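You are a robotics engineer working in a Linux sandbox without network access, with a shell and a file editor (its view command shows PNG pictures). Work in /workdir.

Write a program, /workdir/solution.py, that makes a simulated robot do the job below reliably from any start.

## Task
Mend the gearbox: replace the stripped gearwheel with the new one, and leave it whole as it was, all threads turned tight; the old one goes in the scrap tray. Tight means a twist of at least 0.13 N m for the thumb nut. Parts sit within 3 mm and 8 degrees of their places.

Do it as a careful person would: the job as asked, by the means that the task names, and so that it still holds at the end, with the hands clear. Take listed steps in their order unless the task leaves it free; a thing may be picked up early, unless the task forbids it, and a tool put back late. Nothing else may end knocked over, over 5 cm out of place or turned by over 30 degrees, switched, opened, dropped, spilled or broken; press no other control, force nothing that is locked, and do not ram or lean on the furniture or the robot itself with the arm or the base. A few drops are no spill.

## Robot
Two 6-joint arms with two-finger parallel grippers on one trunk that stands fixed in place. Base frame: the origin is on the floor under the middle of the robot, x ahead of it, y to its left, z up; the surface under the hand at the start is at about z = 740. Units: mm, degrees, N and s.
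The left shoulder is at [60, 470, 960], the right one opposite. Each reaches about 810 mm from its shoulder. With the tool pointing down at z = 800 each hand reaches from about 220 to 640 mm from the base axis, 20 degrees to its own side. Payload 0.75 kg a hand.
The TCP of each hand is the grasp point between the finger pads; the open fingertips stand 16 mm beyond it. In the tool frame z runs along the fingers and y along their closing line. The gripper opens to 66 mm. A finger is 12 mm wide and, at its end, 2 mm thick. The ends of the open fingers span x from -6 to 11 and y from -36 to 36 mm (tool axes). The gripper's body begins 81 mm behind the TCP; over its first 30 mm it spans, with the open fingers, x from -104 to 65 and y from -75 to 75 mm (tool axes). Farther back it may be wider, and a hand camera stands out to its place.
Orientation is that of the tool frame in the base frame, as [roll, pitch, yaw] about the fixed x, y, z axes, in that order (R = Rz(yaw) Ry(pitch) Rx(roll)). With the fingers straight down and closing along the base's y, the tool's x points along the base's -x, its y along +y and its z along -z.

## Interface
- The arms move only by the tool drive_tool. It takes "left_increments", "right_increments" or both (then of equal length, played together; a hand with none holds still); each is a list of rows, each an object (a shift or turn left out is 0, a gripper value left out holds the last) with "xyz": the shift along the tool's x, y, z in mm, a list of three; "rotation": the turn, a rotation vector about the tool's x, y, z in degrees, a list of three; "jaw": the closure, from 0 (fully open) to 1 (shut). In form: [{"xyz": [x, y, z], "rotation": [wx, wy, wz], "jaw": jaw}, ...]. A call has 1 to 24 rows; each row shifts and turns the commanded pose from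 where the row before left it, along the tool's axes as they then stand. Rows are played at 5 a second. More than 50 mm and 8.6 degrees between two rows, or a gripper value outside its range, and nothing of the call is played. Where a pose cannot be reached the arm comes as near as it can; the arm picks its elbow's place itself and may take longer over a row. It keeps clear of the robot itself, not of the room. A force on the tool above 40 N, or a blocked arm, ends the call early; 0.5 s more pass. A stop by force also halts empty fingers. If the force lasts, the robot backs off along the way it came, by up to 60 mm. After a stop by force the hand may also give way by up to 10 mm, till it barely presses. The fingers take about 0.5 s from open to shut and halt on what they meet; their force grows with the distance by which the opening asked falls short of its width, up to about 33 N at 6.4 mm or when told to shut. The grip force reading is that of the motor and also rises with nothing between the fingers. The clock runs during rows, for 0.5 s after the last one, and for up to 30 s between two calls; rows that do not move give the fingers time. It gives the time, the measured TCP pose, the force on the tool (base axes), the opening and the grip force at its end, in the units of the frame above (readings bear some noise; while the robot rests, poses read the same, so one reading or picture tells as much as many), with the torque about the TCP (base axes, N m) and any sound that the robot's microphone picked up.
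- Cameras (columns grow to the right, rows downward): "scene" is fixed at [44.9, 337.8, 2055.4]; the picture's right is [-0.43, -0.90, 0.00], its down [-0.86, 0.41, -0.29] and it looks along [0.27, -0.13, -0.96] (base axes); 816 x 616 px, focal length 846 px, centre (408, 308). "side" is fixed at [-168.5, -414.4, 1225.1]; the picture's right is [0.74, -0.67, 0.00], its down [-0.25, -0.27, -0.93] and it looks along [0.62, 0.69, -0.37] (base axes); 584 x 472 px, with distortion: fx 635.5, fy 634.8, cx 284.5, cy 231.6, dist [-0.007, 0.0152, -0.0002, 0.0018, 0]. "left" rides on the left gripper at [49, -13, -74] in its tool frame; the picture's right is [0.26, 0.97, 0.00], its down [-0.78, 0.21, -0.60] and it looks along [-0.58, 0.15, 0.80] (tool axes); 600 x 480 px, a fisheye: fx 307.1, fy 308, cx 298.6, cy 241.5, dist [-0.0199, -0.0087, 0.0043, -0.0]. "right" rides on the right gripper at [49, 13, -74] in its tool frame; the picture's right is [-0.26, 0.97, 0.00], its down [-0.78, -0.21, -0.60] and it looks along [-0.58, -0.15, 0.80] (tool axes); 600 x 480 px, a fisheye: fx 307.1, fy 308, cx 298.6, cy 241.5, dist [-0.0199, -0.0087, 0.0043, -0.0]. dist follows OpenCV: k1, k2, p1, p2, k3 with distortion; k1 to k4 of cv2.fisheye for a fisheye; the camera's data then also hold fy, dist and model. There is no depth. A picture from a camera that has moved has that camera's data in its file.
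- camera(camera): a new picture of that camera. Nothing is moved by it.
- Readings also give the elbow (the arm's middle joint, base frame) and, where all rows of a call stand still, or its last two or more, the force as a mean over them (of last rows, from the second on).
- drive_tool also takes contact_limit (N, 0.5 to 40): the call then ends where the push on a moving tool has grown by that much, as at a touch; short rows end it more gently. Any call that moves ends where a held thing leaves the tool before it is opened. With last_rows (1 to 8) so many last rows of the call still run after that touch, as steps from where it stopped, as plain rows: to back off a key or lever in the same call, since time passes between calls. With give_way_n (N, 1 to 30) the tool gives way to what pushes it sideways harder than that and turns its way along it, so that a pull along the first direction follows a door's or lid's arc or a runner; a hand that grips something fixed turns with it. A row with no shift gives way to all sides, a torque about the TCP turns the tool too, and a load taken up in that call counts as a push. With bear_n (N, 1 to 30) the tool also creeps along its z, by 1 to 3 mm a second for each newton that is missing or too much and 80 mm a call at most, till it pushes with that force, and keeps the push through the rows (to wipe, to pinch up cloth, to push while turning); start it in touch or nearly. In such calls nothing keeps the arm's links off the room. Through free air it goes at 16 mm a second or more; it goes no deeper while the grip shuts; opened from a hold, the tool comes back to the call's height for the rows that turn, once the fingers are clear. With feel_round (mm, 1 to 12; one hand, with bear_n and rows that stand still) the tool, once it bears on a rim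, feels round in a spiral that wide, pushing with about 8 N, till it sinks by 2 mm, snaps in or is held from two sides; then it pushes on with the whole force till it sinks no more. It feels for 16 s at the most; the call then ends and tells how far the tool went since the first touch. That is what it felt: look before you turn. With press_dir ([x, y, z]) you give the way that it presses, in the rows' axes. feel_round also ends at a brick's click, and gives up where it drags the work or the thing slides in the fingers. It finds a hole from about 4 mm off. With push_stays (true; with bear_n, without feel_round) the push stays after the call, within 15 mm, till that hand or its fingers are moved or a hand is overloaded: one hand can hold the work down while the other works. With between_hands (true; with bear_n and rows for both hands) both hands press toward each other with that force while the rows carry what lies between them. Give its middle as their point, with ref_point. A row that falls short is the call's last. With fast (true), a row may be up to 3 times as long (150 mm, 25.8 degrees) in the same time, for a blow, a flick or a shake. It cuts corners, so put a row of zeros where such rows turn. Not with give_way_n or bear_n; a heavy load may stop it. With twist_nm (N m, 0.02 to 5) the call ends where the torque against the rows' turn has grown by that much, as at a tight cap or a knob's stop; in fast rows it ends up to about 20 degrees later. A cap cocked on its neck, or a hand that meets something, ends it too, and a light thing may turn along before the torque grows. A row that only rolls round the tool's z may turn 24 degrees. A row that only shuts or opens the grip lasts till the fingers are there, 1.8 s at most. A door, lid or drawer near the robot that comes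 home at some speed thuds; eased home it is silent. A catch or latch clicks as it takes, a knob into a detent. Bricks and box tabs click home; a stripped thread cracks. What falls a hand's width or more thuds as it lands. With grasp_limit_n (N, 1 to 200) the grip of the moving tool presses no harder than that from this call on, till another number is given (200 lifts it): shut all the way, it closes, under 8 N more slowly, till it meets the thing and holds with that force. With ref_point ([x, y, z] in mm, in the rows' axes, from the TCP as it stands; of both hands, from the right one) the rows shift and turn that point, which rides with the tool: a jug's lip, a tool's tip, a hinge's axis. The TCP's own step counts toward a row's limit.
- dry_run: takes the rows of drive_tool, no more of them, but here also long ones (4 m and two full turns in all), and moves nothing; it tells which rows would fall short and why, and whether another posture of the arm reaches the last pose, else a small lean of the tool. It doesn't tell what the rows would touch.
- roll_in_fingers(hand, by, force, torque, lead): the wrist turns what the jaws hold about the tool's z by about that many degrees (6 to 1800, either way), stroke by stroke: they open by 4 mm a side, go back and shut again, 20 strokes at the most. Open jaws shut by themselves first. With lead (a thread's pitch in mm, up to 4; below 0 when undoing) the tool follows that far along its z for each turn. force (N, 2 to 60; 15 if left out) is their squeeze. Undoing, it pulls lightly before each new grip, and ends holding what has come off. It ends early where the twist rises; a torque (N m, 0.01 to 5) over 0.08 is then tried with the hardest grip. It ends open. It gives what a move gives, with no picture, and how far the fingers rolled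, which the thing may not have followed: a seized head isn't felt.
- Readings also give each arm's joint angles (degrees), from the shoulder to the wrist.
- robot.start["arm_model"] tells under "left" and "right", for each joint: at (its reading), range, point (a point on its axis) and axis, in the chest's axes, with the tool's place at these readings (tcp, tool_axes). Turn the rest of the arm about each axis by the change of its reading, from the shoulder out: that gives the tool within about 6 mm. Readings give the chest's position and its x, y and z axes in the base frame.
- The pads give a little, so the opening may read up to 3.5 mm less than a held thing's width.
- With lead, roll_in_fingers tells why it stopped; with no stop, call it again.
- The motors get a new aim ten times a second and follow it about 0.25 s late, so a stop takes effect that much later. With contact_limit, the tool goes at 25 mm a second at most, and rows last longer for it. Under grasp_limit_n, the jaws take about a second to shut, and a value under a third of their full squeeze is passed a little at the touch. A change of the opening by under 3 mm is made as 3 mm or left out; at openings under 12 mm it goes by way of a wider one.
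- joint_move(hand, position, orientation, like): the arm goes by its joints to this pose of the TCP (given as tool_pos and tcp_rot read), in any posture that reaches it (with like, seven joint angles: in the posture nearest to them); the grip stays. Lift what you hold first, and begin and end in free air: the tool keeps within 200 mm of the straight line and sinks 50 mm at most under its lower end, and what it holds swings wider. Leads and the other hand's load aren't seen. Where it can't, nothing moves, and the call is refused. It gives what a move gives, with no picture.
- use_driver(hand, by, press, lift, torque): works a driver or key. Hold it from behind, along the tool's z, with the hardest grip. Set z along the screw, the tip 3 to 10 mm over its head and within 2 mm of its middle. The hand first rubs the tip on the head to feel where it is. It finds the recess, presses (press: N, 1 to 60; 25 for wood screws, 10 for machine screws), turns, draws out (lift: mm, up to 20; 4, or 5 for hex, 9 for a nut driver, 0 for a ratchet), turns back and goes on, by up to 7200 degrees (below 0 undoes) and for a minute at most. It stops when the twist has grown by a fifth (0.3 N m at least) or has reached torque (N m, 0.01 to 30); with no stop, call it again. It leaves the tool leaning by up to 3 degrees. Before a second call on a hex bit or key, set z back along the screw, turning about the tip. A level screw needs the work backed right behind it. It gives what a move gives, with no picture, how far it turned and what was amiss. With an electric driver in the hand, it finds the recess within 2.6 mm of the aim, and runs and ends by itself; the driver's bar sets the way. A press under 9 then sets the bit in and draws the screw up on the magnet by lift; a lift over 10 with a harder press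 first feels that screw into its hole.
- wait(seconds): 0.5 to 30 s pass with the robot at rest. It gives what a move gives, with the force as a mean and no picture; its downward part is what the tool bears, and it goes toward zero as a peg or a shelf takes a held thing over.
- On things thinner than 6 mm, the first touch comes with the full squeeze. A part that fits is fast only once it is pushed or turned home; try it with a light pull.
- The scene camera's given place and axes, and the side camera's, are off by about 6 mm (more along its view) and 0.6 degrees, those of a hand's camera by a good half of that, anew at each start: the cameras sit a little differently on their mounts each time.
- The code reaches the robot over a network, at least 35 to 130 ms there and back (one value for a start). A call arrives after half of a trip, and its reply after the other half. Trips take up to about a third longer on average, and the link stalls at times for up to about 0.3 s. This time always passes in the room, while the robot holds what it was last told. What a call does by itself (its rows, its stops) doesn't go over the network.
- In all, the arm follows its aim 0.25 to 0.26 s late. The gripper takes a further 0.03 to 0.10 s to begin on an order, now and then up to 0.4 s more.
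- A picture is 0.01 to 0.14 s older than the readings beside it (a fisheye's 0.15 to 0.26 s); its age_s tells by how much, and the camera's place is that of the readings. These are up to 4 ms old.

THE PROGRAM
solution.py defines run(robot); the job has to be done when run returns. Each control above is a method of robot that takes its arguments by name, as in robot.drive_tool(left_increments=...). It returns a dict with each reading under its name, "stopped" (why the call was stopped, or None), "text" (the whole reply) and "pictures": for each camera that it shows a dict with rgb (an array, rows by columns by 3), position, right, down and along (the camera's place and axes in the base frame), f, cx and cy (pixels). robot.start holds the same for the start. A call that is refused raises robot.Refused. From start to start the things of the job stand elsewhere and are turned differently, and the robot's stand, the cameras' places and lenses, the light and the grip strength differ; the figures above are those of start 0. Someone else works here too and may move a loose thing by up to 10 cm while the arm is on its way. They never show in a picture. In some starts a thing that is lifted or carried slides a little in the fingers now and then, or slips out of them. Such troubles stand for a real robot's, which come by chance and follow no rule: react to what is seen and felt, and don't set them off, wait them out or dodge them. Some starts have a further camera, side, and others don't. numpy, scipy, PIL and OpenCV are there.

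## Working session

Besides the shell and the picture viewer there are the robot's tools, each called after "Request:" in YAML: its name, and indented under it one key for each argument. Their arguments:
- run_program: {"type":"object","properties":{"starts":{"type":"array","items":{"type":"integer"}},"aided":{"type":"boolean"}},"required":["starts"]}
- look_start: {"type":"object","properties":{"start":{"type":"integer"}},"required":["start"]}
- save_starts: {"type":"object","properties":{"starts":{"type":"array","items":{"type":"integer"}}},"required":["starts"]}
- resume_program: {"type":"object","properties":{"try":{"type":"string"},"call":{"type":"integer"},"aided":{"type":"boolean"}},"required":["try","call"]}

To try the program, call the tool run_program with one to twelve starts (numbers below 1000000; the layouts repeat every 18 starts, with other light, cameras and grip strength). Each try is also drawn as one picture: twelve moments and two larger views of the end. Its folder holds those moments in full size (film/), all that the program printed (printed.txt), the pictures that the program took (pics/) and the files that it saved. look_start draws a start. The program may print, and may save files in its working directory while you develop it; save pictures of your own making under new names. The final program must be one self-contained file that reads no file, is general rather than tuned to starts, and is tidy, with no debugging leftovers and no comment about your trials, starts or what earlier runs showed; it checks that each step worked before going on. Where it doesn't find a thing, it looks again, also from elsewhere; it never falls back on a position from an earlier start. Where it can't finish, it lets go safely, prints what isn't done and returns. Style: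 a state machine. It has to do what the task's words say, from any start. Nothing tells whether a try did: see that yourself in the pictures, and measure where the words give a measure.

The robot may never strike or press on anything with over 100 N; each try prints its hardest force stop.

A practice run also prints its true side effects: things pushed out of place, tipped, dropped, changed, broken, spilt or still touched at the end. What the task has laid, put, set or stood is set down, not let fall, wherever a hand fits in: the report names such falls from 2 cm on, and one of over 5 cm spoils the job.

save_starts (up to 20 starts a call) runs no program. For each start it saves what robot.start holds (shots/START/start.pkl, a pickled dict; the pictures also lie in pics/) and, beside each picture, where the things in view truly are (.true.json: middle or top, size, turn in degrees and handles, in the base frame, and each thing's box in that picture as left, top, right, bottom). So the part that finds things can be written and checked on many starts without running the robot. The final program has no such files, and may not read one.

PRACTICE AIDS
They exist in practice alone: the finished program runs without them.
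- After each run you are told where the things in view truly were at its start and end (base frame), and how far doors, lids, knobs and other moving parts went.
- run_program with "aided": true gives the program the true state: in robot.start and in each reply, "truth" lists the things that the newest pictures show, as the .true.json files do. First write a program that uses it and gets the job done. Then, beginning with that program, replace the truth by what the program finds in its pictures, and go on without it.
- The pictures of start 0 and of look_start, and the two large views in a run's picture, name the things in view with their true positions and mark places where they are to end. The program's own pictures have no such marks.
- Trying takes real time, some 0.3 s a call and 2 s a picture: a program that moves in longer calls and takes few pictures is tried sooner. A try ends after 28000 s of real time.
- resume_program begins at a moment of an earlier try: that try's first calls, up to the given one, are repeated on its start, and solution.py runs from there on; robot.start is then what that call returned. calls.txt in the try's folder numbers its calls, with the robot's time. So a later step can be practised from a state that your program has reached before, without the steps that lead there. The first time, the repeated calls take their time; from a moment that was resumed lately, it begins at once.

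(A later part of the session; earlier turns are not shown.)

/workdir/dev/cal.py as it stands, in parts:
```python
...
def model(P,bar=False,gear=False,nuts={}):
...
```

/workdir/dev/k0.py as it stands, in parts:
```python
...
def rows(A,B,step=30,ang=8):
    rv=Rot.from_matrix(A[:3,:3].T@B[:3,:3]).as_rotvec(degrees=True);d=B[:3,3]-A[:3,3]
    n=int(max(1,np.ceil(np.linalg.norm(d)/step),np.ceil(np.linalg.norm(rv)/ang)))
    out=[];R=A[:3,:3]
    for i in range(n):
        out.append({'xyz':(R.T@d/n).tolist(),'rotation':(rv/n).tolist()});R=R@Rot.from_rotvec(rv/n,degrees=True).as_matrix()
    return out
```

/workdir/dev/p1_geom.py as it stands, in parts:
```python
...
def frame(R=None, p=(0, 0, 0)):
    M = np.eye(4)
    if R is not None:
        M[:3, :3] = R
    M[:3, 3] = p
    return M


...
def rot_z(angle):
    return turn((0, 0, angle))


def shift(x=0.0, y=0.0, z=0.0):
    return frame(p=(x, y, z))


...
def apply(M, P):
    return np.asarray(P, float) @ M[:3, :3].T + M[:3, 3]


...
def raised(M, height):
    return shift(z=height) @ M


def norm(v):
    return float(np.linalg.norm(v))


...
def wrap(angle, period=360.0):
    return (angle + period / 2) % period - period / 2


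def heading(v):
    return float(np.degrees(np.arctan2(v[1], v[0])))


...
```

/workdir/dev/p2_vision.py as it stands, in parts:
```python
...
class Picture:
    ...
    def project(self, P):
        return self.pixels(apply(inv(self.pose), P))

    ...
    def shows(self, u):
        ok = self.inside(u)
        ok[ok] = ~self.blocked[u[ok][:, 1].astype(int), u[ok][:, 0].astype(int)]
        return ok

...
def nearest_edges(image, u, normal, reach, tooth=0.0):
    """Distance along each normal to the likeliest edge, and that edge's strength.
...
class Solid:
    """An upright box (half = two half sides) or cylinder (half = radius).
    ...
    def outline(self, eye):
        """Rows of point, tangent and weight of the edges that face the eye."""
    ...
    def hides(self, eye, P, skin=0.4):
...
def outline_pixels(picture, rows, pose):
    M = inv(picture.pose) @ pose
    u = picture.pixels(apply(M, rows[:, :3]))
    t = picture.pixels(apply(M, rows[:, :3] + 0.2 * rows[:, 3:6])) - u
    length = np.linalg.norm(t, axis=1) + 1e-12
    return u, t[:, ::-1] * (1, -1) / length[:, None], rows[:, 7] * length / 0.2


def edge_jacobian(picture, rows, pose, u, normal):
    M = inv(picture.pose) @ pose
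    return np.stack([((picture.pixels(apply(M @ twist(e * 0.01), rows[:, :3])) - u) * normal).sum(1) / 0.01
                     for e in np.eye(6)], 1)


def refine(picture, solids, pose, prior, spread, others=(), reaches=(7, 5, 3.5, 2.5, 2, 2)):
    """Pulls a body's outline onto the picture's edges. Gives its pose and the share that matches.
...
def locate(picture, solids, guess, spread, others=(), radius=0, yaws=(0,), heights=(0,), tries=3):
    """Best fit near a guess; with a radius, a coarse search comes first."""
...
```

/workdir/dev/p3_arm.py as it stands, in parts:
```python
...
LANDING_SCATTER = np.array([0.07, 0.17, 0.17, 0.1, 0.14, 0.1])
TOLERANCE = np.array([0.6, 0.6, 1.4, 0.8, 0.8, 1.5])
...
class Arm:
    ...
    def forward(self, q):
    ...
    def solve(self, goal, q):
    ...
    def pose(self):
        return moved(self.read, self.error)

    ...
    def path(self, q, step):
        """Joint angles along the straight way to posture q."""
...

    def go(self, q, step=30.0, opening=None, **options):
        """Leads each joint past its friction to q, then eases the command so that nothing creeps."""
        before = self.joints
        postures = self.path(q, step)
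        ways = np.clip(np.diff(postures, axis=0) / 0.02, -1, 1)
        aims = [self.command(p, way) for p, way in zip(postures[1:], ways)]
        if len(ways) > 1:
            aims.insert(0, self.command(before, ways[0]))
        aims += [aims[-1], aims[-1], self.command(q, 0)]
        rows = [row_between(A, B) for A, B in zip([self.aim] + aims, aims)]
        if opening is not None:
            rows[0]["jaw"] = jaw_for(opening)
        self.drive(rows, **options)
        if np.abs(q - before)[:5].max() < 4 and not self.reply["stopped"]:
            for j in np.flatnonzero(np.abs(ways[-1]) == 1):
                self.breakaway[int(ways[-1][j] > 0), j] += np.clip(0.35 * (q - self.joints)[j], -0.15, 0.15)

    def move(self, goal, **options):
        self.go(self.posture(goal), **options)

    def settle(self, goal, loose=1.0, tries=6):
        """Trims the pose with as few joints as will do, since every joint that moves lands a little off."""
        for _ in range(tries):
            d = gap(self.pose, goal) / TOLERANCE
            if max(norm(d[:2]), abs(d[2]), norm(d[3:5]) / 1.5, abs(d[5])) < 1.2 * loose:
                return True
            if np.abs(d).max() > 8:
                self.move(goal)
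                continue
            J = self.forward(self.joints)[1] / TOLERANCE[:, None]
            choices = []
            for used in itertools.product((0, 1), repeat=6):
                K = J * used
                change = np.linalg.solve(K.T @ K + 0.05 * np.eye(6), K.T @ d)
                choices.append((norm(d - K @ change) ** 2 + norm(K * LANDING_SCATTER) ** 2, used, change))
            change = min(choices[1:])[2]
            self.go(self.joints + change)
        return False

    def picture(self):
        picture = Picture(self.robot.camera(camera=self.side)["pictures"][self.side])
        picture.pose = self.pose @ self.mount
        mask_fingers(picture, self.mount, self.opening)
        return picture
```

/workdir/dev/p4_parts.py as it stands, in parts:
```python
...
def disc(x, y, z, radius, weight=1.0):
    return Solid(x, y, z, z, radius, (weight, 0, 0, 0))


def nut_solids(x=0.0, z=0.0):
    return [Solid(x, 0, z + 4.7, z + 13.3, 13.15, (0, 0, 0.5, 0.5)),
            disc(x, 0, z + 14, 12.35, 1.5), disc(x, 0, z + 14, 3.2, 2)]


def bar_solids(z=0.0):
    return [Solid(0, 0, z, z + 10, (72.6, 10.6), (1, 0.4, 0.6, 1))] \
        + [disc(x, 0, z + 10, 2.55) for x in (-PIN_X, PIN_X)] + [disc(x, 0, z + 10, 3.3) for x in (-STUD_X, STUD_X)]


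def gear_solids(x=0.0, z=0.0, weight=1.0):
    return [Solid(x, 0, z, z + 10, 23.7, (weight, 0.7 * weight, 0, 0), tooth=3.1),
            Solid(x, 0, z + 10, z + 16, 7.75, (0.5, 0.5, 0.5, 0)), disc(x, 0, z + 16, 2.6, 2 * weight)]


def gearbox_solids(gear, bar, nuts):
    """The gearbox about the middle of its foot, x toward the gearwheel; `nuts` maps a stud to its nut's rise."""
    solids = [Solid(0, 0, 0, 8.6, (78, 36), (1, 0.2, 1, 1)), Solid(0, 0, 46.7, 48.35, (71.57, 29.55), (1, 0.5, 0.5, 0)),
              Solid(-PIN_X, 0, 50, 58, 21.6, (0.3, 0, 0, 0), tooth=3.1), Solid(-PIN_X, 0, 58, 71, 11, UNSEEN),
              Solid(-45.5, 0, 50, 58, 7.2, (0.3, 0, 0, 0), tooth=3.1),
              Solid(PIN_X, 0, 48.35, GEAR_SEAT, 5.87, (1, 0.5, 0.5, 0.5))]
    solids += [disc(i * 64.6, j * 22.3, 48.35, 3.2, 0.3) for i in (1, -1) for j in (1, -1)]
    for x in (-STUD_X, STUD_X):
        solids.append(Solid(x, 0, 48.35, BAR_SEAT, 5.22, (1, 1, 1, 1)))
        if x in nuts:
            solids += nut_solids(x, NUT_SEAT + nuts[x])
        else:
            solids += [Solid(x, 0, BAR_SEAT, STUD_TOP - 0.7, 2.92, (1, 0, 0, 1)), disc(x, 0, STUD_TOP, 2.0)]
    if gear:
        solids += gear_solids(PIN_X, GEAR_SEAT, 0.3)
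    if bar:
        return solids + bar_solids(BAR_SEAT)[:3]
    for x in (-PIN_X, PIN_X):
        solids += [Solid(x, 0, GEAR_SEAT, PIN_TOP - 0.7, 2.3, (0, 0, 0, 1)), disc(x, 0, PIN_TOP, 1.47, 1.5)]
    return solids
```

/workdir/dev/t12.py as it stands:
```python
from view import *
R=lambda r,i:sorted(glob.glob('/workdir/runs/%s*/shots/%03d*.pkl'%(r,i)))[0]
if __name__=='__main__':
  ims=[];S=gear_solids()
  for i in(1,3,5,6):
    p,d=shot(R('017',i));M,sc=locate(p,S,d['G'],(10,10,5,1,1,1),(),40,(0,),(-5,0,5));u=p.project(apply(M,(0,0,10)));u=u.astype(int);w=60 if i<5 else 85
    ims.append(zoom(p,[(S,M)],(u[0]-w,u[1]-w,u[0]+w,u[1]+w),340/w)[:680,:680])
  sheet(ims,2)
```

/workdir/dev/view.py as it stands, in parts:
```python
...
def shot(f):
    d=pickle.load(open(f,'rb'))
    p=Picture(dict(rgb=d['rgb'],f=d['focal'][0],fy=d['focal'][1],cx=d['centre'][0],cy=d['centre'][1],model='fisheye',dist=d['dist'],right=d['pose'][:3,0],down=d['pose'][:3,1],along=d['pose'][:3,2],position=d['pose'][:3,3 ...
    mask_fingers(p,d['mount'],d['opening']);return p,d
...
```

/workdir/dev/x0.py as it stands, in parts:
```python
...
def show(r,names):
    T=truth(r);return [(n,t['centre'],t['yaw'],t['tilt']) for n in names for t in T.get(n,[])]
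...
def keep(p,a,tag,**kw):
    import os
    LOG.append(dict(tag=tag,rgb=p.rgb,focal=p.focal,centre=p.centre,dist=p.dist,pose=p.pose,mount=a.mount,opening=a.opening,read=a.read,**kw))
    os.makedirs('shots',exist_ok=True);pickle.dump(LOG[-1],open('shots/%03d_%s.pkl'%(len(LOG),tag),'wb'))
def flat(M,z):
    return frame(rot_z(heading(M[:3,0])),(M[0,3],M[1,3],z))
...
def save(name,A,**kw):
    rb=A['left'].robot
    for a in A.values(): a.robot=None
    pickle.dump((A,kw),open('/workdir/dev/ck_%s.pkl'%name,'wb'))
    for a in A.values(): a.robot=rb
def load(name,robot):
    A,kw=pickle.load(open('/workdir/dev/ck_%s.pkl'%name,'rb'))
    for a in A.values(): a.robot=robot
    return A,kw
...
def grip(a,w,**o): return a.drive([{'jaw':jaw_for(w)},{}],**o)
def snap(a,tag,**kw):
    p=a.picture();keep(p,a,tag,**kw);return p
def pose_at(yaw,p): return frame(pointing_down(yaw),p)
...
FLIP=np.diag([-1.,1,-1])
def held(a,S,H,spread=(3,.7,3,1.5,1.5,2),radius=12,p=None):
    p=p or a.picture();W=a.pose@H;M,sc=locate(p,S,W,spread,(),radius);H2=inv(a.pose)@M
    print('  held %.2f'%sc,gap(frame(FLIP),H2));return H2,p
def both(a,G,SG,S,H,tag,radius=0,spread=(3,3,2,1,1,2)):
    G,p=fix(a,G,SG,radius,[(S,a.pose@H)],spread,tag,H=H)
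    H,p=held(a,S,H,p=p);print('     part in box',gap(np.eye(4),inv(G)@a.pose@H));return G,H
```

View /tmp/a.png

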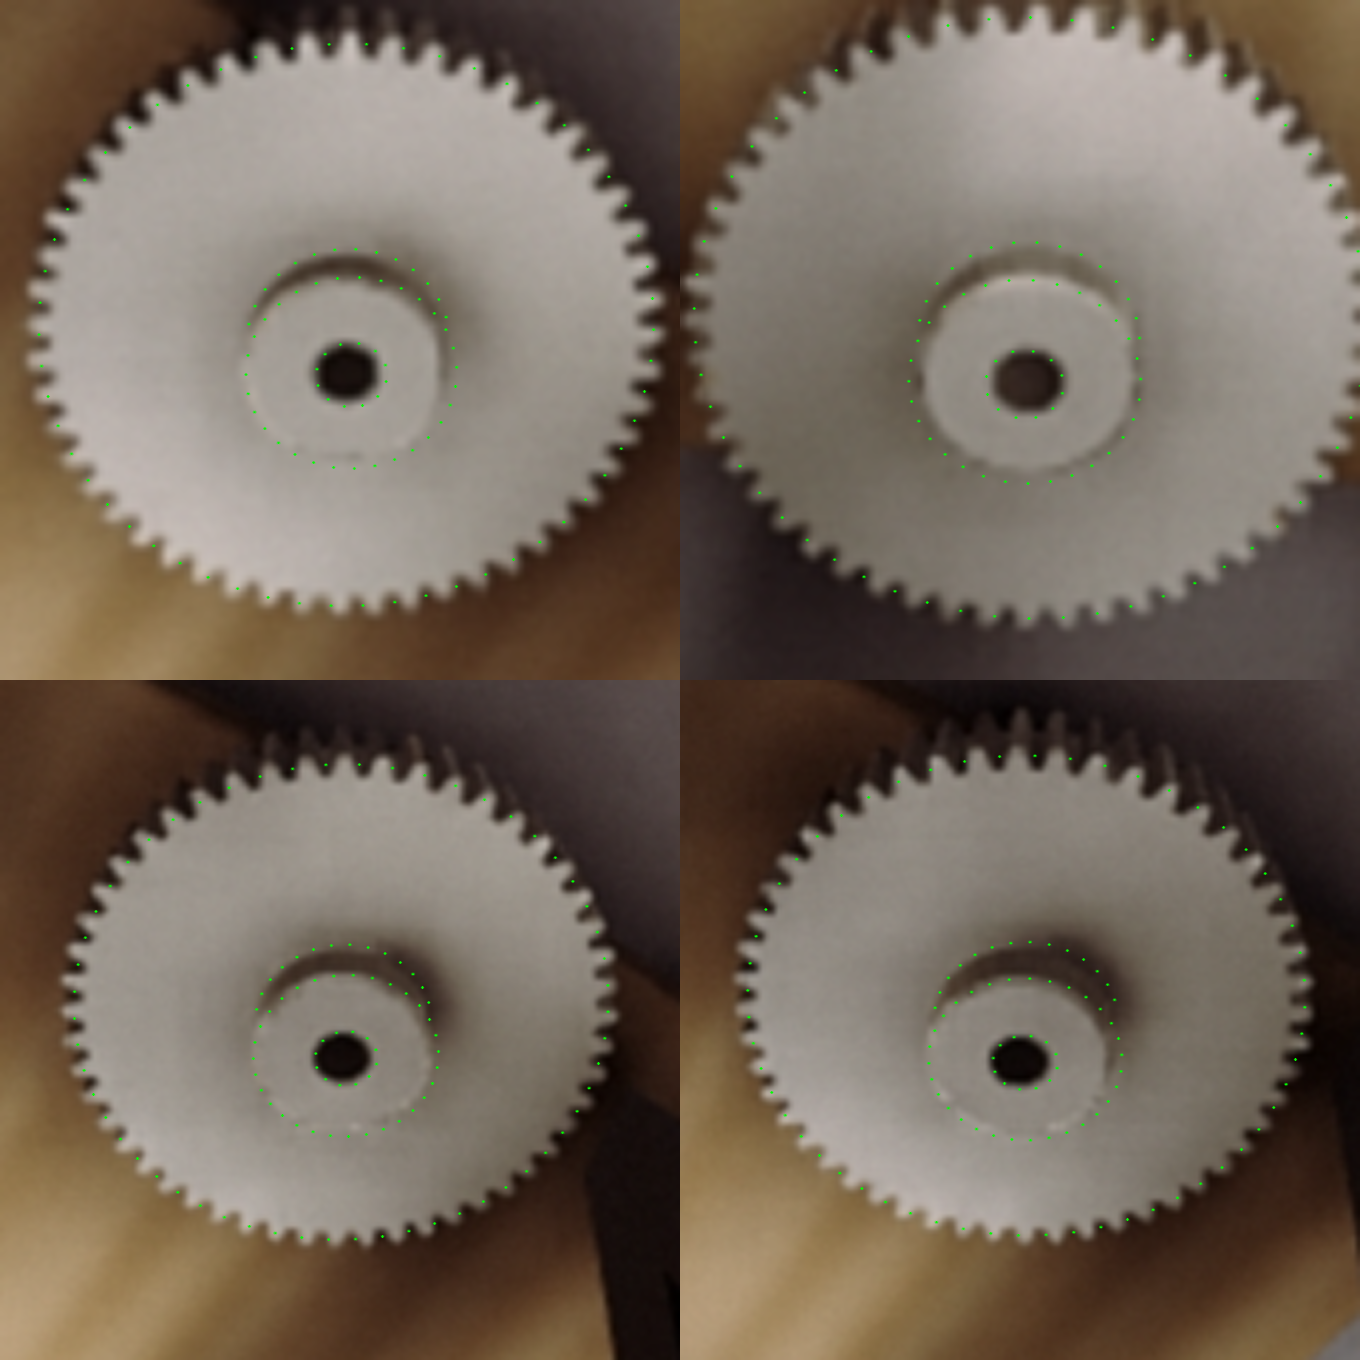

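```bash
cd /workdir/dev; cat > cal2.py <<'E'
from t12 import *
def bundle(P,model,D,spread,its=(3,2.5,2,2,2,2)):
    names=list(P)
    for reach in its:
        H=np.eye(len(names))*1.;b=np.zeros(len(names));tot=0
        for e in D:
            p,M,prior=e;S=model(P);M,sc=refine(p,S,M,prior,spread,reaches=(reach,2,2));e[1]=M;tot+=sc/len(D)
            eye=(inv(M)@p.pose)[:3,3];rows=np.vstack([s.outline(eye) for s in S]);k=np.ones(len(rows),bool)
            for s in S:k&=~s.hides(eye,rows[:,:3])
            u,n,th=outline_pixels(p,rows,M);k&=p.shows(u);dist,st=nearest_edges(p.soft,u[k],n[k],reach,th[k]);w=rows[k,6]*np.clip(st/.04,0,1)/(1+(dist/(.4*reach))**2)
            Jp=edge_jacobian(p,rows[k],M,u[k],n[k]);Jq=[]
            for nm in names:
                r2=np.vstack([s.outline(eye) for s in model({**P,nm:P[nm]+1e-4})])
                Jq.append(((outline_pixels(p,r2,M)[0]-u)*n).sum(1)[k]/1e-4 if len(r2)==len(rows) else np.zeros(k.sum()))
            Jq=np.array(Jq).T;Jq[np.abs(Jq)>50]=0;Jq=Jq-Jp@np.linalg.solve(Jp.T@(w[:,None]*Jp)+np.diag(1/np.square(spread)),Jp.T@(w[:,None]*Jq))
            H+=Jq.T@(w[:,None]*Jq);b+=Jq.T@(w*dist)
        for nm,v in zip(names,np.linalg.solve(H,b)):P[nm]=round(float(P[nm]+v+1e-3*np.random.rand()),3)
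    print(round(tot,3),P)
if __name__=='__main__':
  def gm(P):return [Solid(0,0,0,P['z'],24.9,(1,.7,0,0),3.1),Solid(0,0,P['z'],16,P['hub'],(.5,.5,.5,0)),disc(0,0,16,P['bore'],2)]
  P=dict(z=10,hub=7.5,bore=2.4);D=[]
  for i in(1,2,3,4,5,6):
    p,d=shot(R('017',i));M,sc=locate(p,gm(P),d['G'],(10,10,5,.3,.3,1),(),40,(0,),(-5,0,5));D.append([p,M,d['G']])
  bundle(P,gm,D,(20,20,20,.3,.3,1))
  for p,M,_ in D:
    a=np.linspace(0,2*np.pi,1024,endpoint=False);amp=[]
    for r in(23.5,24,24.5,25,25.5,26,26.5):
        u=p.project(apply(M,np.c_[r*np.cos(a),r*np.sin(a),0*a+P['z']])).astype(np.float32);f=np.abs(np.fft.rfft(cv2.remap(p.soft[...,2],u[None,:,0],u[None,:,1],1)[0]));amp.append(f[30:70])
    amp=np.array(amp);k=amp.sum(0).argmax();print(gap(frame(p=(414,327,749)),M),k+30,amp[:,k])
  for i in(7,8,9,10,11):
    p,d=shot(R('017',i));p.pose=d['mount'];M,sc=locate(p,gm(P),frame(FLIP,(0,0,23)),(3,1,3,1.5,1.5,1),(),12,(0,),(-3,0,3));print(sc,gap(frame(FLIP),M))
E
python3 cal2.py
```

```text
0.695 {'z': 10.211, 'hub': 7.776, 'bore': 2.279}
[ 5.63  5.87  0.06  0.15 -0.15  0.  ] 50 [14.69 34.39 53.4  60.84 51.65 29.68 10.31]
[ 4.66  5.34  1.14  0.13  0.03 -0.  ] 50 [15.71 34.79 51.   55.05 42.28 20.26  5.56]
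[ 5.6   5.39  0.23  0.03 -0.23  0.  ] 50 [10.81 27.52 42.84 49.04 42.97 24.87  8.04]
[ 5.3   5.67 -1.31  0.14 -0.13  0.  ] 50 [10.91 30.25 51.09 58.94 50.54 30.17 10.  ]
[ 4.91  5.48 -0.17  0.2  -0.15  0.  ] 50 [14.61 40.84 65.38 70.94 57.45 29.51  6.58]
[ 4.52  5.74 -0.9   0.17 -0.16 -0.  ] 50 [13.81 36.72 57.99 63.82 54.05 30.03  8.45]
0.7660918636915365 [-2.69  0.26 23.53 -1.49  1.43 -0.  ]
0.6827107816989516 [-3.08 -0.02 23.97 -0.29  1.07  0.  ]
0.6510100847130155 [-3.07  0.17 24.05 -0.92  1.26  0.  ]
0.7066531551648035 [-3.18  0.2  24.02 -1.1   0.78 -0.  ]
0.7291641463443534 [-2.95  0.23 23.74 -1.25  1.04 -0.  ]
```

```bash
cd /workdir
python3 - <<'E'
s=open('dev/p4_parts.py').read()
s=s.replace("z, z + 10, 23.7,","z, z + 10.2, 24.9,").replace("Solid(x, 0, z + 10, z + 16, 7.75,","Solid(x, 0, z + 10.2, z + 16, 7.75,").replace("z + 16, 2.6, 2 * weight","z + 16, 2.3, 2 * weight").replace("50, 58, 21.6,","50, 58, 22.0,").replace("-45.5, 0, 50, 58, 7.2","-46, 0, 50, 58, 7.1")
open('dev/p4_parts.py','w').write(s)
E
cat > solution.py <<'E'
import sys;sys.path.insert(0,'/workdir/dev')
from x0 import *
def run(robot):
    A,kw=load('new',robot);a=A['left'];G=frame(rot_z(-65),(357,122,749));a.error=np.array([4.5,8.7,-2.1,3.35,.7,-.8])
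    tr=lambda *n:print('    ',show(robot.camera(camera='scene'),n))
    S=gear_solids();N=frame(p=(419,332.5,749))
    a.move(pose_at(-65,apply(N,(0,0,35))))
    g=pose_at(-65,apply(N,(0,0,18)));a.move(g);p=snap(a,'new',G=N);M,sc=locate(p,S,N,(3,3,3,.3,.3,1),(),10);print(round(sc,2),gap(N,M))
    N=flat(M,M[2,3]);g=pose_at(-65,apply(N,(0,0,17.5)));a.settle(g);grip(a,0,grasp_limit_n=25);print(a.opening)
    H=frame(FLIP,(0,0,18));H,p=held(a,S,H);keep(p,a,'newheld',H=H)
    a.move(raised(g,130));H,p=held(a,S,H);keep(p,a,'newheld',H=H)
    SG=gearbox_solids(0,0,{})
    T=lambda z,dx=0,dy=0:G@shift(17+dx,dy,z)@inv(H)
    a.move(T(115));G,H=both(a,G,SG,S,H,'ins',25,(8,8,8,3,3,3))
    a.move(T(89));G,H=both(a,G,SG,S,H,'ins');a.settle(T(88))
    save('pin',A,G=G,H=H);print('saved',a.reply['clock'])
    out=[]
    for dx,dy in((0,0),(0,1),(0,-1),(1,0),(-1,0),(0,1.7),(0,-1.7),(1.7,0),(-1.7,0),(0,0)):
        a.settle(T(86,dx,dy),.7);b=(inv(G)@a.pose@H)[:3,3]-(17,0,0);a.move(T(79,dx,dy),step=3);c=(inv(G)@a.pose@H)[:3,3]-(17,0,0);F=a.force;G0=G
        G,H=both(a,G,SG,S,H,'ins');out.append('%s %s -> %s F %s seen %s box %s'%((dx,dy),b,c,F,(inv(G)@a.pose@H)[:3,3]-(17,0,0),gap(G0,G)[[0,1,5]]))
        if c[2]>81.5 or len(out)<10:a.move(T(88),step=4);G,H=both(a,G,SG,S,H,'ins')
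    a.move(T(59),step=3);G,H=both(a,G,SG,S,H,'seat');tr('gearwheel','gearbox bed');grip(a,60);a.move(raised(a.pose,70));tr('gearwheel','gearbox bed')
    save('gearon',A,G=G);print('saved',a.reply['clock'])
    print('\n'.join(out))
E
```

```text
(no output)
```

Request:
resume_program:
  try: "runs/016_start0"
  call: 258
  aided: true

```text
start 0: the program ran to its end; ended at 511 s after 96 calls; force stops 0; side effects: none; picture: runs/018_start0/film.png
truly, at the start (base frame, mm): gearbox bed middle [357.0, 122.0, 799.0], turned -65.0 degrees; idler gear middle [350.0, 137.0, 809.0], turned -65.0 degrees; gearwheel middle [414.0, 327.0, 757.0], turned 135.0 degrees; bearing bar middle [357.0, 122.0, 831.0], turned -65.0 degrees; thumb nut middle [330.0, 178.0, 843.0], turned -65.0 degrees; thumb nut middle [383.0, 66.0, 843.0], turned -65.0 degrees; stripped gearwheel middle [364.0, 106.0, 817.0], turned -65.0 degrees; scrap top [445.0, -42.0, 753.0], turned 149.0 degrees; scrap tray middle [445.0, -42.0, 760.0], turned 149.0 degrees; gearbox work board middle [388.0, 107.0, 744.0], turned -81.0 degrees; blue club t-shirt middle [514.0, -415.0, 775.0], its own corners (two of the hem, then the upper outer ends) [[539.0, -474.0, 741.0], [491.0, -424.0, 741.0], [525.0, -309.0, 741.0], [553.0, -390.0, 741.0]], the middle of its top edge [536.0, -399.0, 817.0], 17% lying open
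truly, at the end (base frame, mm): gearbox bed middle [357.0, 122.0, 799.0], turned -65.0 degrees; idler gear middle [349.0, 137.0, 809.0], turned -65.0 degrees; gearwheel middle [364.0, 106.0, 817.0], turned 136.0 degrees; bearing bar middle [466.0, 456.0, 745.0], turned -91.0 degrees; thumb nut middle [330.0, 442.0, 747.0], turned -145.0 degrees; thumb nut middle [386.0, 443.0, 747.0], turned -141.0 degrees; stripped gearwheel middle [446.0, -46.0, 761.0], turned -52.0 degrees; scrap top [442.0, -46.0, 753.0], turned 149.0 degrees; gearbox work board middle [388.0, 107.0, 744.0], turned -81.0 degrees; scrap tray middle [442.0, -46.0, 760.0], turned 149.0 degrees; blue club t-shirt middle [514.0, -415.0, 775.0], its own corners (two of the hem, then the upper outer ends) [[539.0, -474.0, 741.0], [491.0, -424.0, 741.0], [525.0, -309.0, 741.0], [553.0, -390.0, 741.0]], the middle of its top edge [536.0, -399.0, 817.0], 17% lying open; gearbox leaflet middle [704.0, 207.0, 873.0], turned -97.0 degrees
x [ 16.91   0.51 106.66]
  held 0.72 [ 0.59  0.05 19.05 -0.94  3.24 -0.03]
     part in box [17.26 -0.15 87.62 -1.19  0.43 -0.3 ]
  fix 0.60 chg [-0.47  0.09  0.25] box [ 0.11 -0.7   0.06] in box [ 16.     0.86 101.59]
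  held 0.73 [ 0.68  0.06 18.99 -0.9   3.55 -0.03]
     part in box [16.48  0.59 82.6  -0.1   0.03 -0.08]
  fix 0.80 chg [ 0.1   0.34 -1.09] box [ 0.76  0.12 -0.34] in box [ 16.24  -0.7  107.2 ]
  held 0.72 [ 0.69  0.05 19.   -0.84  3.57 -0.03]
     part in box [16.78 -0.53 88.2   1.18 -0.12  0.36]
  fix 0.72 chg [ 0.13 -0.    0.62] box [-0.24  0.04  0.17] in box [ 16.95   0.66 101.93]
  held 0.73 [ 0.72  0.03 18.92 -0.83  3.5  -0.03]
     part in box [17.46  0.25 83.01 -0.5  -0.23 -0.18]
  fix 0.70 chg [-0.1  -0.17 -0.68] box [-0.3   0.61 -0.06] in box [ 16.14  -0.49 106.93]
  held 0.71 [ 0.75  0.03 18.9  -0.84  3.61 -0.03]
     part in box [16.66 -0.52 88.02  0.63 -0.26 -0.18]
  fix 0.74 chg [-0.19  0.21  0.49] box [ 0.38 -0.53  0.1 ] in box [16.21  0.03 79.34]
  held 0.56 [ 0.71 -0.09 19.12 -0.16  3.21 -0.05]
     part in box [16.65 -0.37 60.22 -0.78 -0.26  0.09]
     [('gearwheel', [364.0, 106.0, 817.0], 136.0, 1), ('gearbox bed', [357.0, 122.0, 799.0], -65.0, 0)]
     [('gearwheel', [364.0, 106.0, 817.0], 136.0, 0), ('gearbox bed', [357.0, 122.0, 799.0], -65.0, 0)]
saved 510.6
(0, 0) [-0.38  0.14 84.88] -> [-0.15  0.49 78.78] F [-0.4  1.3 -3.4] seen [-0.33 -0.26 78.75] box [0.51 0.24 0.37]
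(0, 1) [ 0.32  1.04 85.53] -> [ 1.1   0.61 79.83] F [-0.7  2.  -1.8] seen [-0.16 -0.03 79.93] box [ 1.02 -0.83  0.13]
(0, -1) [-0.04 -0.83 86.09] -> [ 0.11 -0.28 78.78] F [-0.6  0.6 -1.7] seen [-0.03 -0.11 78.79] box [-0.06 -0.25 -0.24]
(1, 0) [ 0.76  0.08 85.86] -> [ 0.81 -1.33 83.26] F [-3.6  4.2  0.9] seen [ 0.95 -1.52 82.97] box [0.17 0.2  0.01]
(-1, 0) [-1.19  0.35 84.83] -> [-0.26 -0.2  79.23] F [ 0.1  0.1 -0.2] seen [-0.33 -0.12 79.05] box [-0.23  0.01  0.05]
(0, 1.7) [-0.25  1.09 86.07] -> [ 0.32  1.89 83.17] F [-2.5  2.   2.9] seen [ 0.12  1.35 83.26] box [0.32 0.04 0.21]
(0, -1.7) [-0.01 -1.5  84.9 ] -> [ 0.32  0.17 78.1 ] F [ 0.9 -1.7 -0.7] seen [ 0.27 -0.12 78.03] box [ 0.25  0.09 -0.01]
(1.7, 0) [ 1.41  0.1  87.13] -> [ 3.83 -0.05 83.23] F [ 1.2 -2.   5.3] seen [ 3.47 -0.44 82.87] box [ 0.58  0.13 -0.37]
(-1.7, 0) [-1.64 -0.2  85.11] -> [ 0.29  0.42 83.02] F [-0.7 -0.6  0.5] seen [-0.52  0.59 82.6 ] box [ 0.11 -0.7   0.06]
(0, 0) [-0.13  0.15 85.8 ] -> [ 0.39  0.18 82.8 ] F [-1.4  2.2  0.7] seen [ 0.46  0.25 83.01] box [-0.24  0.04  0.17]
```

```bash
cd /workdir/dev; grep held ../runs/018_start0/printed.txt; tail -1 ../runs/018_start0/calls.txt
```

```text
  held 0.74 [ 0.6   0.23 18.87 -2.01  1.25 -0.  ]
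  held 0.67 [ 0.27  0.38 19.27 -2.41  1.2   0.  ]
  held 0.71 [ 0.01  0.19 19.41 -1.58  0.4   0.01]
  held 0.75 [ 0.12  0.12 19.43 -1.34  0.63  0.01]
  held 0.72 [ 0.27  0.17 19.13 -1.66  0.58  0.01]
  held 0.70 [ 0.16  0.18 19.29 -1.52  0.59  0.01]
  held 0.74 [ 0.2   0.17 19.24 -1.62  0.56  0.01]
  held 0.73 [ 0.24  0.17 19.26 -1.46  0.82  0.01]
  held 0.73 [ 0.15  0.1  19.3  -1.29  0.56  0.01]
  held 0.71 [ 0.06  0.13 19.45 -1.25  0.53  0.01]
  held 0.74 [ 0.05  0.18 19.49 -1.37  0.53  0.01]
  held 0.72 [ 0.17  0.23 19.36 -1.7   0.65  0.01]
  held 0.73 [ 0.28  0.21 19.14 -1.75  0.61  0.01]
  held 0.68 [ 0.11  0.29 19.43 -1.81  0.67  0.01]
  held 0.73 [ 0.2   0.16 19.28 -1.45  0.63  0.01]
  held 0.71 [ 0.12  0.22 19.38 -1.58  0.58  0.01]
  held 0.71 [ 0.17  0.15 19.3  -1.44  0.54  0.01]
  held 0.73 [ 0.16  0.2  19.36 -1.54  0.69  0.01]
  held 0.75 [ 0.43  0.12 19.24 -1.02  2.89 -0.02]
  held 0.72 [ 0.59  0.05 19.05 -0.94  3.24 -0.03]
  held 0.73 [ 0.68  0.06 18.99 -0.9   3.55 -0.03]
  held 0.72 [ 0.69  0.05 19.   -0.84  3.57 -0.03]
  held 0.73 [ 0.72  0.03 18.92 -0.83  3.5  -0.03]
  held 0.71 [ 0.75  0.03 18.9  -0.84  3.61 -0.03]
  held 0.56 [ 0.71 -0.09 19.12 -0.16  3.21 -0.05]
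354 510.7 s camera
```

```bash
cd /workdir
python3 - <<'E'
s=open('dev/p3_arm.py').read()
a=s.index('    def settle(');b=s.index('    def picture(')
s=s[:a]+'''    def settle(self, goal, loose=1.0, tries=6, drift=(0, 0, 0)):
        """Trims the pose with as few joints as will do, since every joint that moves lands a little off.

        Before a dip, `drift` is the dip's sideways shift for each mm of height: an error along it does no harm.
        """
        weigh = np.eye(6)
        weigh[:2, 2] = -np.asarray(drift)[:2]
        weigh /= TOLERANCE[:, None]
        for attempt in range(tries + 1):
            d = weigh @ gap(self.pose, goal)
            if max(norm(d[:2]) / loose, abs(d[2]) / max(loose, 1), norm(d[3:5]) / 1.5, abs(d[5])) < 1.2:
                return True
            if attempt == tries:
                return False
            if np.abs(d).max() > 8:
                self.move(goal)
                continue
            J = weigh @ self.forward(self.joints)[1]
            choices = []
            for used in itertools.product((0, 1), repeat=6):
                K = J * used
                change = np.linalg.solve(K.T @ K + 0.05 * np.eye(6), K.T @ d)
                choices.append((norm(d - K @ change) ** 2 + norm(K * LANDING_SCATTER) ** 2, used, change))
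            self.go(self.joints + min(choices[1:])[2])

    def drift(self, point):
        """How a point that rides with the tool moves for each mm that the shoulder alone raises it."""
        axis = rot_z(self.axes[0, 2] * (self.joints - self.zero)[0]) @ self.axes[1]
        way = np.cross(axis, point - self.shoulder)
        return way / way[2]

    def dip(self, depth):
        """Lowers the tool with the shoulder alone, so that no other joint adds its scatter."""
        q = self.joints.copy()
        q[1] -= depth / self.forward(q)[1][2, 1]
        self.go(q, step=3.0, learn=False)

'''+s[b:]
s=s.replace("def go(self, q, step=30.0, opening=None, **options):","def go(self, q, step=30.0, opening=None, learn=True, **options):").replace("if np.abs(q - before)[:5].max() < 4 and","if learn and np.abs(q - before)[:5].max() < 4 and")
open('dev/p3_arm.py','w').write(s)
E
cat >> dev/x0.py <<'E'
def pick(a,S,N,yaw,z,opening,force,spread=(5,5,4,.3,.3,5),yaws=(0,),turn_with=False):
    for hz,r in((70,50),(z+18,20),(z,8)):
        Y=lambda:heading(N[:3,0])+yaw if turn_with else yaw
        a.move(pose_at(Y(),apply(N,(0,0,hz))),opening=opening);p=snap(a,'pick',G=N);M,sc=locate(p,S,N,spread,(),r,yaws,(-4,0,4));print('  pick %.2f'%sc,gap(N,M));N=flat(M,M[2,3])
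    g=pose_at(Y(),apply(N,(0,0,z)));a.settle(g);H=inv(a.pose)@N;grip(a,0,grasp_limit_n=force);print('  w',a.opening)
    a.move(raised(g,40));H,p=held(a,S,H);keep(p,a,'held',H=H);a.move(raised(g,160));return H
def insert(a,G,SG,S,H,x,top,seat,yaw=None,tries=8):
    def T(z,off=(0,0,0)):
        M=G@shift(x,0,z)
        M=frame(M[:3,:3] if yaw is None else rot_z(yaw+wrap(heading(H[:3,0]*(-1,1,0))*0)),M[:3,3]+off)
        return M@inv(H)
    a.move(T(top+28));G,H=both(a,G,SG,S,H,'ins',25,(8,8,8,3,3,3));a.move(T(top+5))
    for k in range(tries):
        G,H=both(a,G,SG,S,H,'ins');dr=a.drift(apply(G,(x,0,top)))
        ok=a.settle(T(top,dr*3),.7,8,dr);b=(inv(G)@a.pose@H)[:3,3]-(x,0,top);a.dip(b[2]+5);c=(inv(G)@a.pose@H)[:3,3]-(x,0,top)
        print('PROBE',ok,b,'->',c,a.force,a.reply['clock'])
        if c[2]<-2.2:break
        a.move(T(top+4))
    G,H=both(a,G,SG,S,H,'ins');a.move(T(seat-2),step=3,learn=False);G,H=both(a,G,SG,S,H,'seat');return G,H
E
cat > solution.py <<'E'
import sys;sys.path.insert(0,'/workdir/dev')
from x0 import *
def run(robot):
    A,kw=load('gearon',robot);a=A['left'];G=kw['G']
    tr=lambda *n:print('    ',show(robot.camera(camera='scene'),n))
    a.move(pose_at(-90,(470,450,900)))
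    S=bar_solids();H=pick(a,S,frame(rot_z(-91),(470,460,740)),0,17.5,45,25,yaws=(-3,0,3),turn_with=True)
    G,H=insert(a,G,gearbox_solids(1,0,{}),S,H,0,101,77);tr('bearing bar','gearbox bed');grip(a,40);a.move(raised(a.pose,70));tr('bearing bar','gearbox bed')
    a.move(pose_at(-60,(390,445,900)))
    S=nut_solids();H=pick(a,S,frame(rot_z(-60),(390,447,740)),-60,19.5,42,20)
    G,H=insert(a,G,gearbox_solids(1,1,{}),S,H,62,101,93,yaw=100);tr('thumb nut','gearbox bed');print(a.joints)
    save('nuton',A,G=G,H=H);print('saved',a.reply['clock'])
E
```

```text
(no output)
```

Request:
resume_program:
  try: "runs/018_start0"
  call: 354
  aided: true

```text
start 0: the program ran to its end; ended at 611 s after 72 calls; force stops 1, the hardest at 43 N; side effects: gb nut2 is still touched; picture: runs/019_start0/film.png
truly, at the start (base frame, mm): gearbox bed middle [357.0, 122.0, 799.0], turned -65.0 degrees; idler gear middle [350.0, 137.0, 809.0], turned -65.0 degrees; gearwheel middle [414.0, 327.0, 757.0], turned 135.0 degrees; bearing bar middle [357.0, 122.0, 831.0], turned -65.0 degrees; thumb nut middle [330.0, 178.0, 843.0], turned -65.0 degrees; thumb nut middle [383.0, 66.0, 843.0], turned -65.0 degrees; stripped gearwheel middle [364.0, 106.0, 817.0], turned -65.0 degrees; scrap top [445.0, -42.0, 753.0], turned 149.0 degrees; scrap tray middle [445.0, -42.0, 760.0], turned 149.0 degrees; gearbox work board middle [388.0, 107.0, 744.0], turned -81.0 degrees; blue club t-shirt middle [514.0, -415.0, 775.0], its own corners (two of the hem, then the upper outer ends) [[539.0, -474.0, 741.0], [491.0, -424.0, 741.0], [525.0, -309.0, 741.0], [553.0, -390.0, 741.0]], the middle of its top edge [536.0, -399.0, 817.0], 17% lying open
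truly, at the end (base frame, mm): gearbox bed middle [357.0, 121.0, 799.0], turned -65.0 degrees; idler gear middle [350.0, 137.0, 809.0], turned -65.0 degrees; gearwheel middle [364.0, 106.0, 817.0], turned 135.0 degrees; bearing bar middle [296.0, 93.0, 754.0], turned -71.0 degrees; thumb nut middle [330.0, 442.0, 747.0], turned -145.0 degrees; thumb nut middle [366.0, 56.0, 839.0], turned 17.0 degrees; stripped gearwheel middle [446.0, -46.0, 761.0], turned -52.0 degrees; scrap top [442.0, -46.0, 753.0], turned 149.0 degrees; gearbox work board middle [389.0, 107.0, 744.0], turned -81.0 degrees; scrap tray middle [442.0, -46.0, 760.0], turned 149.0 degrees; blue club t-shirt middle [514.0, -415.0, 775.0], its own corners (two of the hem, then the upper outer ends) [[539.0, -474.0, 741.0], [491.0, -424.0, 741.0], [525.0, -309.0, 741.0], [553.0, -390.0, 741.0]], the middle of its top edge [536.0, -399.0, 817.0], 17% lying open; gearbox leaflet middle [704.0, 207.0, 873.0], turned -97.0 degrees
0.21 -0.07  0.19]
  pick 0.55 [-0.65 -0.6   1.95  0.21 -0.01  0.3 ]
  w 21.2
  held 0.83 [-0.03 -0.06 21.04  0.8   3.65 -0.25]
  fix 0.90 chg [-0.62 -0.81  4.72] box [-4.22 -0.25 -0.21] in box [ -0.62   6.37 146.21]
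  held 0.82 [ 0.01 -0.05 20.88  0.33  3.81 -0.24]
     part in box [ -0.02   4.82 125.4   -4.43   2.14  -0.12]
  fix 0.87 chg [-0.04 -1.55  3.16] box [-2.13 -1.59 -0.29] in box [ -2.65   3.24 124.37]
  held 0.81 [ 0.01 -0.06 20.99  0.91  3.54 -0.19]
     part in box [ -1.36   1.95 103.46  -4.27  -0.02   0.06]
PROBE False [ 1.05 -0.35  5.11] -> [ 0.43 -1.1  -2.61] [ 0.8 -0.3  5.2] 555.1
  fix 0.85 chg [-0.28 -1.46  3.42] box [-3.27 -1.75 -0.38] in box [ -0.26   4.12 119.09]
  held 0.80 [ 0.01  0.05 20.94  0.12  3.37 -0.05]
     part in box [ 0.22  3.24 98.18 -2.69  2.05  0.41]
  fix 0.71 chg [ 2.19 -1.98  2.21] box [-1.06 -1.84 -0.57] in box [  5.12   2.72 111.68]
  held 0.76 [ 0.71 -0.16 13.76 -0.47  6.84 -0.27]
     part in box [ 5.86  1.99 97.94 -1.93  0.81  0.55]
     [('bearing bar', [347.0, 111.0, 851.0], -65.0, 18), ('gearbox bed', [357.0, 121.0, 799.0], -65.0, 0)]
     [('bearing bar', [296.0, 93.0, 754.0], -71.0, 0), ('gearbox bed', [357.0, 121.0, 799.0], -65.0, 0)]
  pick 0.51 [-3.83  0.79 -0.91 -0.05  0.05  0.  ]
  pick 0.45 [ 7.08  1.18 -3.35 -0.    0.09  0.  ]
  pick 0.43 [ 3.18 -0.8  -0.55 -0.    0.05  0.  ]
  w 26.5
  held 0.37 [-4.78  3.65 29.52 -1.14 -0.49 -0.45]
  fix 0.40 chg [ 8.32  0.34 -1.76] box [-8.16 -2.13  0.  ] in box [ 69.52   4.38 159.4 ]
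  held 0.39 [-2.63  2.63 26.12 -1.62 -1.   -0.45]
     part in box [ 66.4    3.68 133.21   1.92  -1.64 165.94]
  fix 0.36 chg [ 1.58  0.09 -1.74] box [ 0.33  0.13 -1.6 ] in box [ 63.38   1.48 133.28]
  held 0.48 [-2.43  2.25 25.25 -1.38 -1.04 -0.44]
     part in box [ 61.27   1.1  107.91  -0.26  -2.66 167.93]
PROBE False [ 0.38 -1.18  5.  ] -> [-2.89 -1.67 -9.5 ] [ 0.4 -1.4 -2.8] 608.6
  fix 0.32 chg [ 1.22 -0.26  1.19] box [ 1.51  1.56 -0.72] in box [ 63.63  -0.98 117.91]
  held 0.43 [-1.63  2.01 24.2  -0.54 -1.3  -0.43]
     part in box [ 60.89  -2.77  93.79   4.47   1.41 168.59]
  fix 0.38 chg [-1.31 -0.04 -0.24] box [ 1.23  0.5  -0.28] in box [ 63.7    0.68 113.8 ]
  held 0.47 [-1.74  1.92 24.26  0.07 -1.36 -0.43]
     part in box [ 62.28  -0.6   89.48  -0.25  -1.43 168.98]
     [('thumb nut', [330.0, 442.0, 747.0], -145.0, 0), ('thumb nut', [366.0, 56.0, 839.0], 17.0, 30), ('gearbox bed', [357.0, 121.0, 799.0], -65.0, 0)]
[ 59.89  35.13  78.91 -14.    60.96 167.28]
saved 610.9
```

```bash
cd /workdir/dev; head -30 ../runs/019_start0/printed.txt; tail -1 ../runs/019_start0/calls.txt
```

```text
  pick 0.66 [ 3.84  8.73 -2.34  0.14 -0.09 -0.5 ]
  pick 0.62 [-1.23 -0.71 -0.26  0.21 -0.07  0.19]
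  pick 0.55 [-0.65 -0.6   1.95  0.21 -0.01  0.3 ]
  w 21.2
  held 0.83 [-0.03 -0.06 21.04  0.8   3.65 -0.25]
  fix 0.90 chg [-0.62 -0.81  4.72] box [-4.22 -0.25 -0.21] in box [ -0.62   6.37 146.21]
  held 0.82 [ 0.01 -0.05 20.88  0.33  3.81 -0.24]
     part in box [ -0.02   4.82 125.4   -4.43   2.14  -0.12]
  fix 0.87 chg [-0.04 -1.55  3.16] box [-2.13 -1.59 -0.29] in box [ -2.65   3.24 124.37]
  held 0.81 [ 0.01 -0.06 20.99  0.91  3.54 -0.19]
     part in box [ -1.36   1.95 103.46  -4.27  -0.02   0.06]
PROBE False [ 1.05 -0.35  5.11] -> [ 0.43 -1.1  -2.61] [ 0.8 -0.3  5.2] 555.1
  fix 0.85 chg [-0.28 -1.46  3.42] box [-3.27 -1.75 -0.38] in box [ -0.26   4.12 119.09]
  held 0.80 [ 0.01  0.05 20.94  0.12  3.37 -0.05]
     part in box [ 0.22  3.24 98.18 -2.69  2.05  0.41]
  fix 0.71 chg [ 2.19 -1.98  2.21] box [-1.06 -1.84 -0.57] in box [  5.12   2.72 111.68]
  held 0.76 [ 0.71 -0.16 13.76 -0.47  6.84 -0.27]
     part in box [ 5.86  1.99 97.94 -1.93  0.81  0.55]
     [('bearing bar', [347.0, 111.0, 851.0], -65.0, 18), ('gearbox bed', [357.0, 121.0, 799.0], -65.0, 0)]
     [('bearing bar', [296.0, 93.0, 754.0], -71.0, 0), ('gearbox bed', [357.0, 121.0, 799.0], -65.0, 0)]
  pick 0.51 [-3.83  0.79 -0.91 -0.05  0.05  0.  ]
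  pick 0.45 [ 7.08  1.18 -3.35 -0.    0.09  0.  ]
  pick 0.43 [ 3.18 -0.8  -0.55 -0.    0.05  0.  ]
  w 26.5
  held 0.37 [-4.78  3.65 29.52 -1.14 -0.49 -0.45]
  fix 0.40 chg [ 8.32  0.34 -1.76] box [-8.16 -2.13  0.  ] in box [ 69.52   4.38 159.4 ]
  held 0.39 [-2.63  2.63 26.12 -1.62 -1.   -0.45]
     part in box [ 66.4    3.68 133.21   1.92  -1.64 165.94]
  fix 0.36 chg [ 1.58  0.09 -1.74] box [ 0.33  0.13 -1.6 ] in box [ 63.38   1.48 133.28]
  held 0.48 [-2.43  2.25 25.25 -1.38 -1.04 -0.44]
426 611.1 s camera
```

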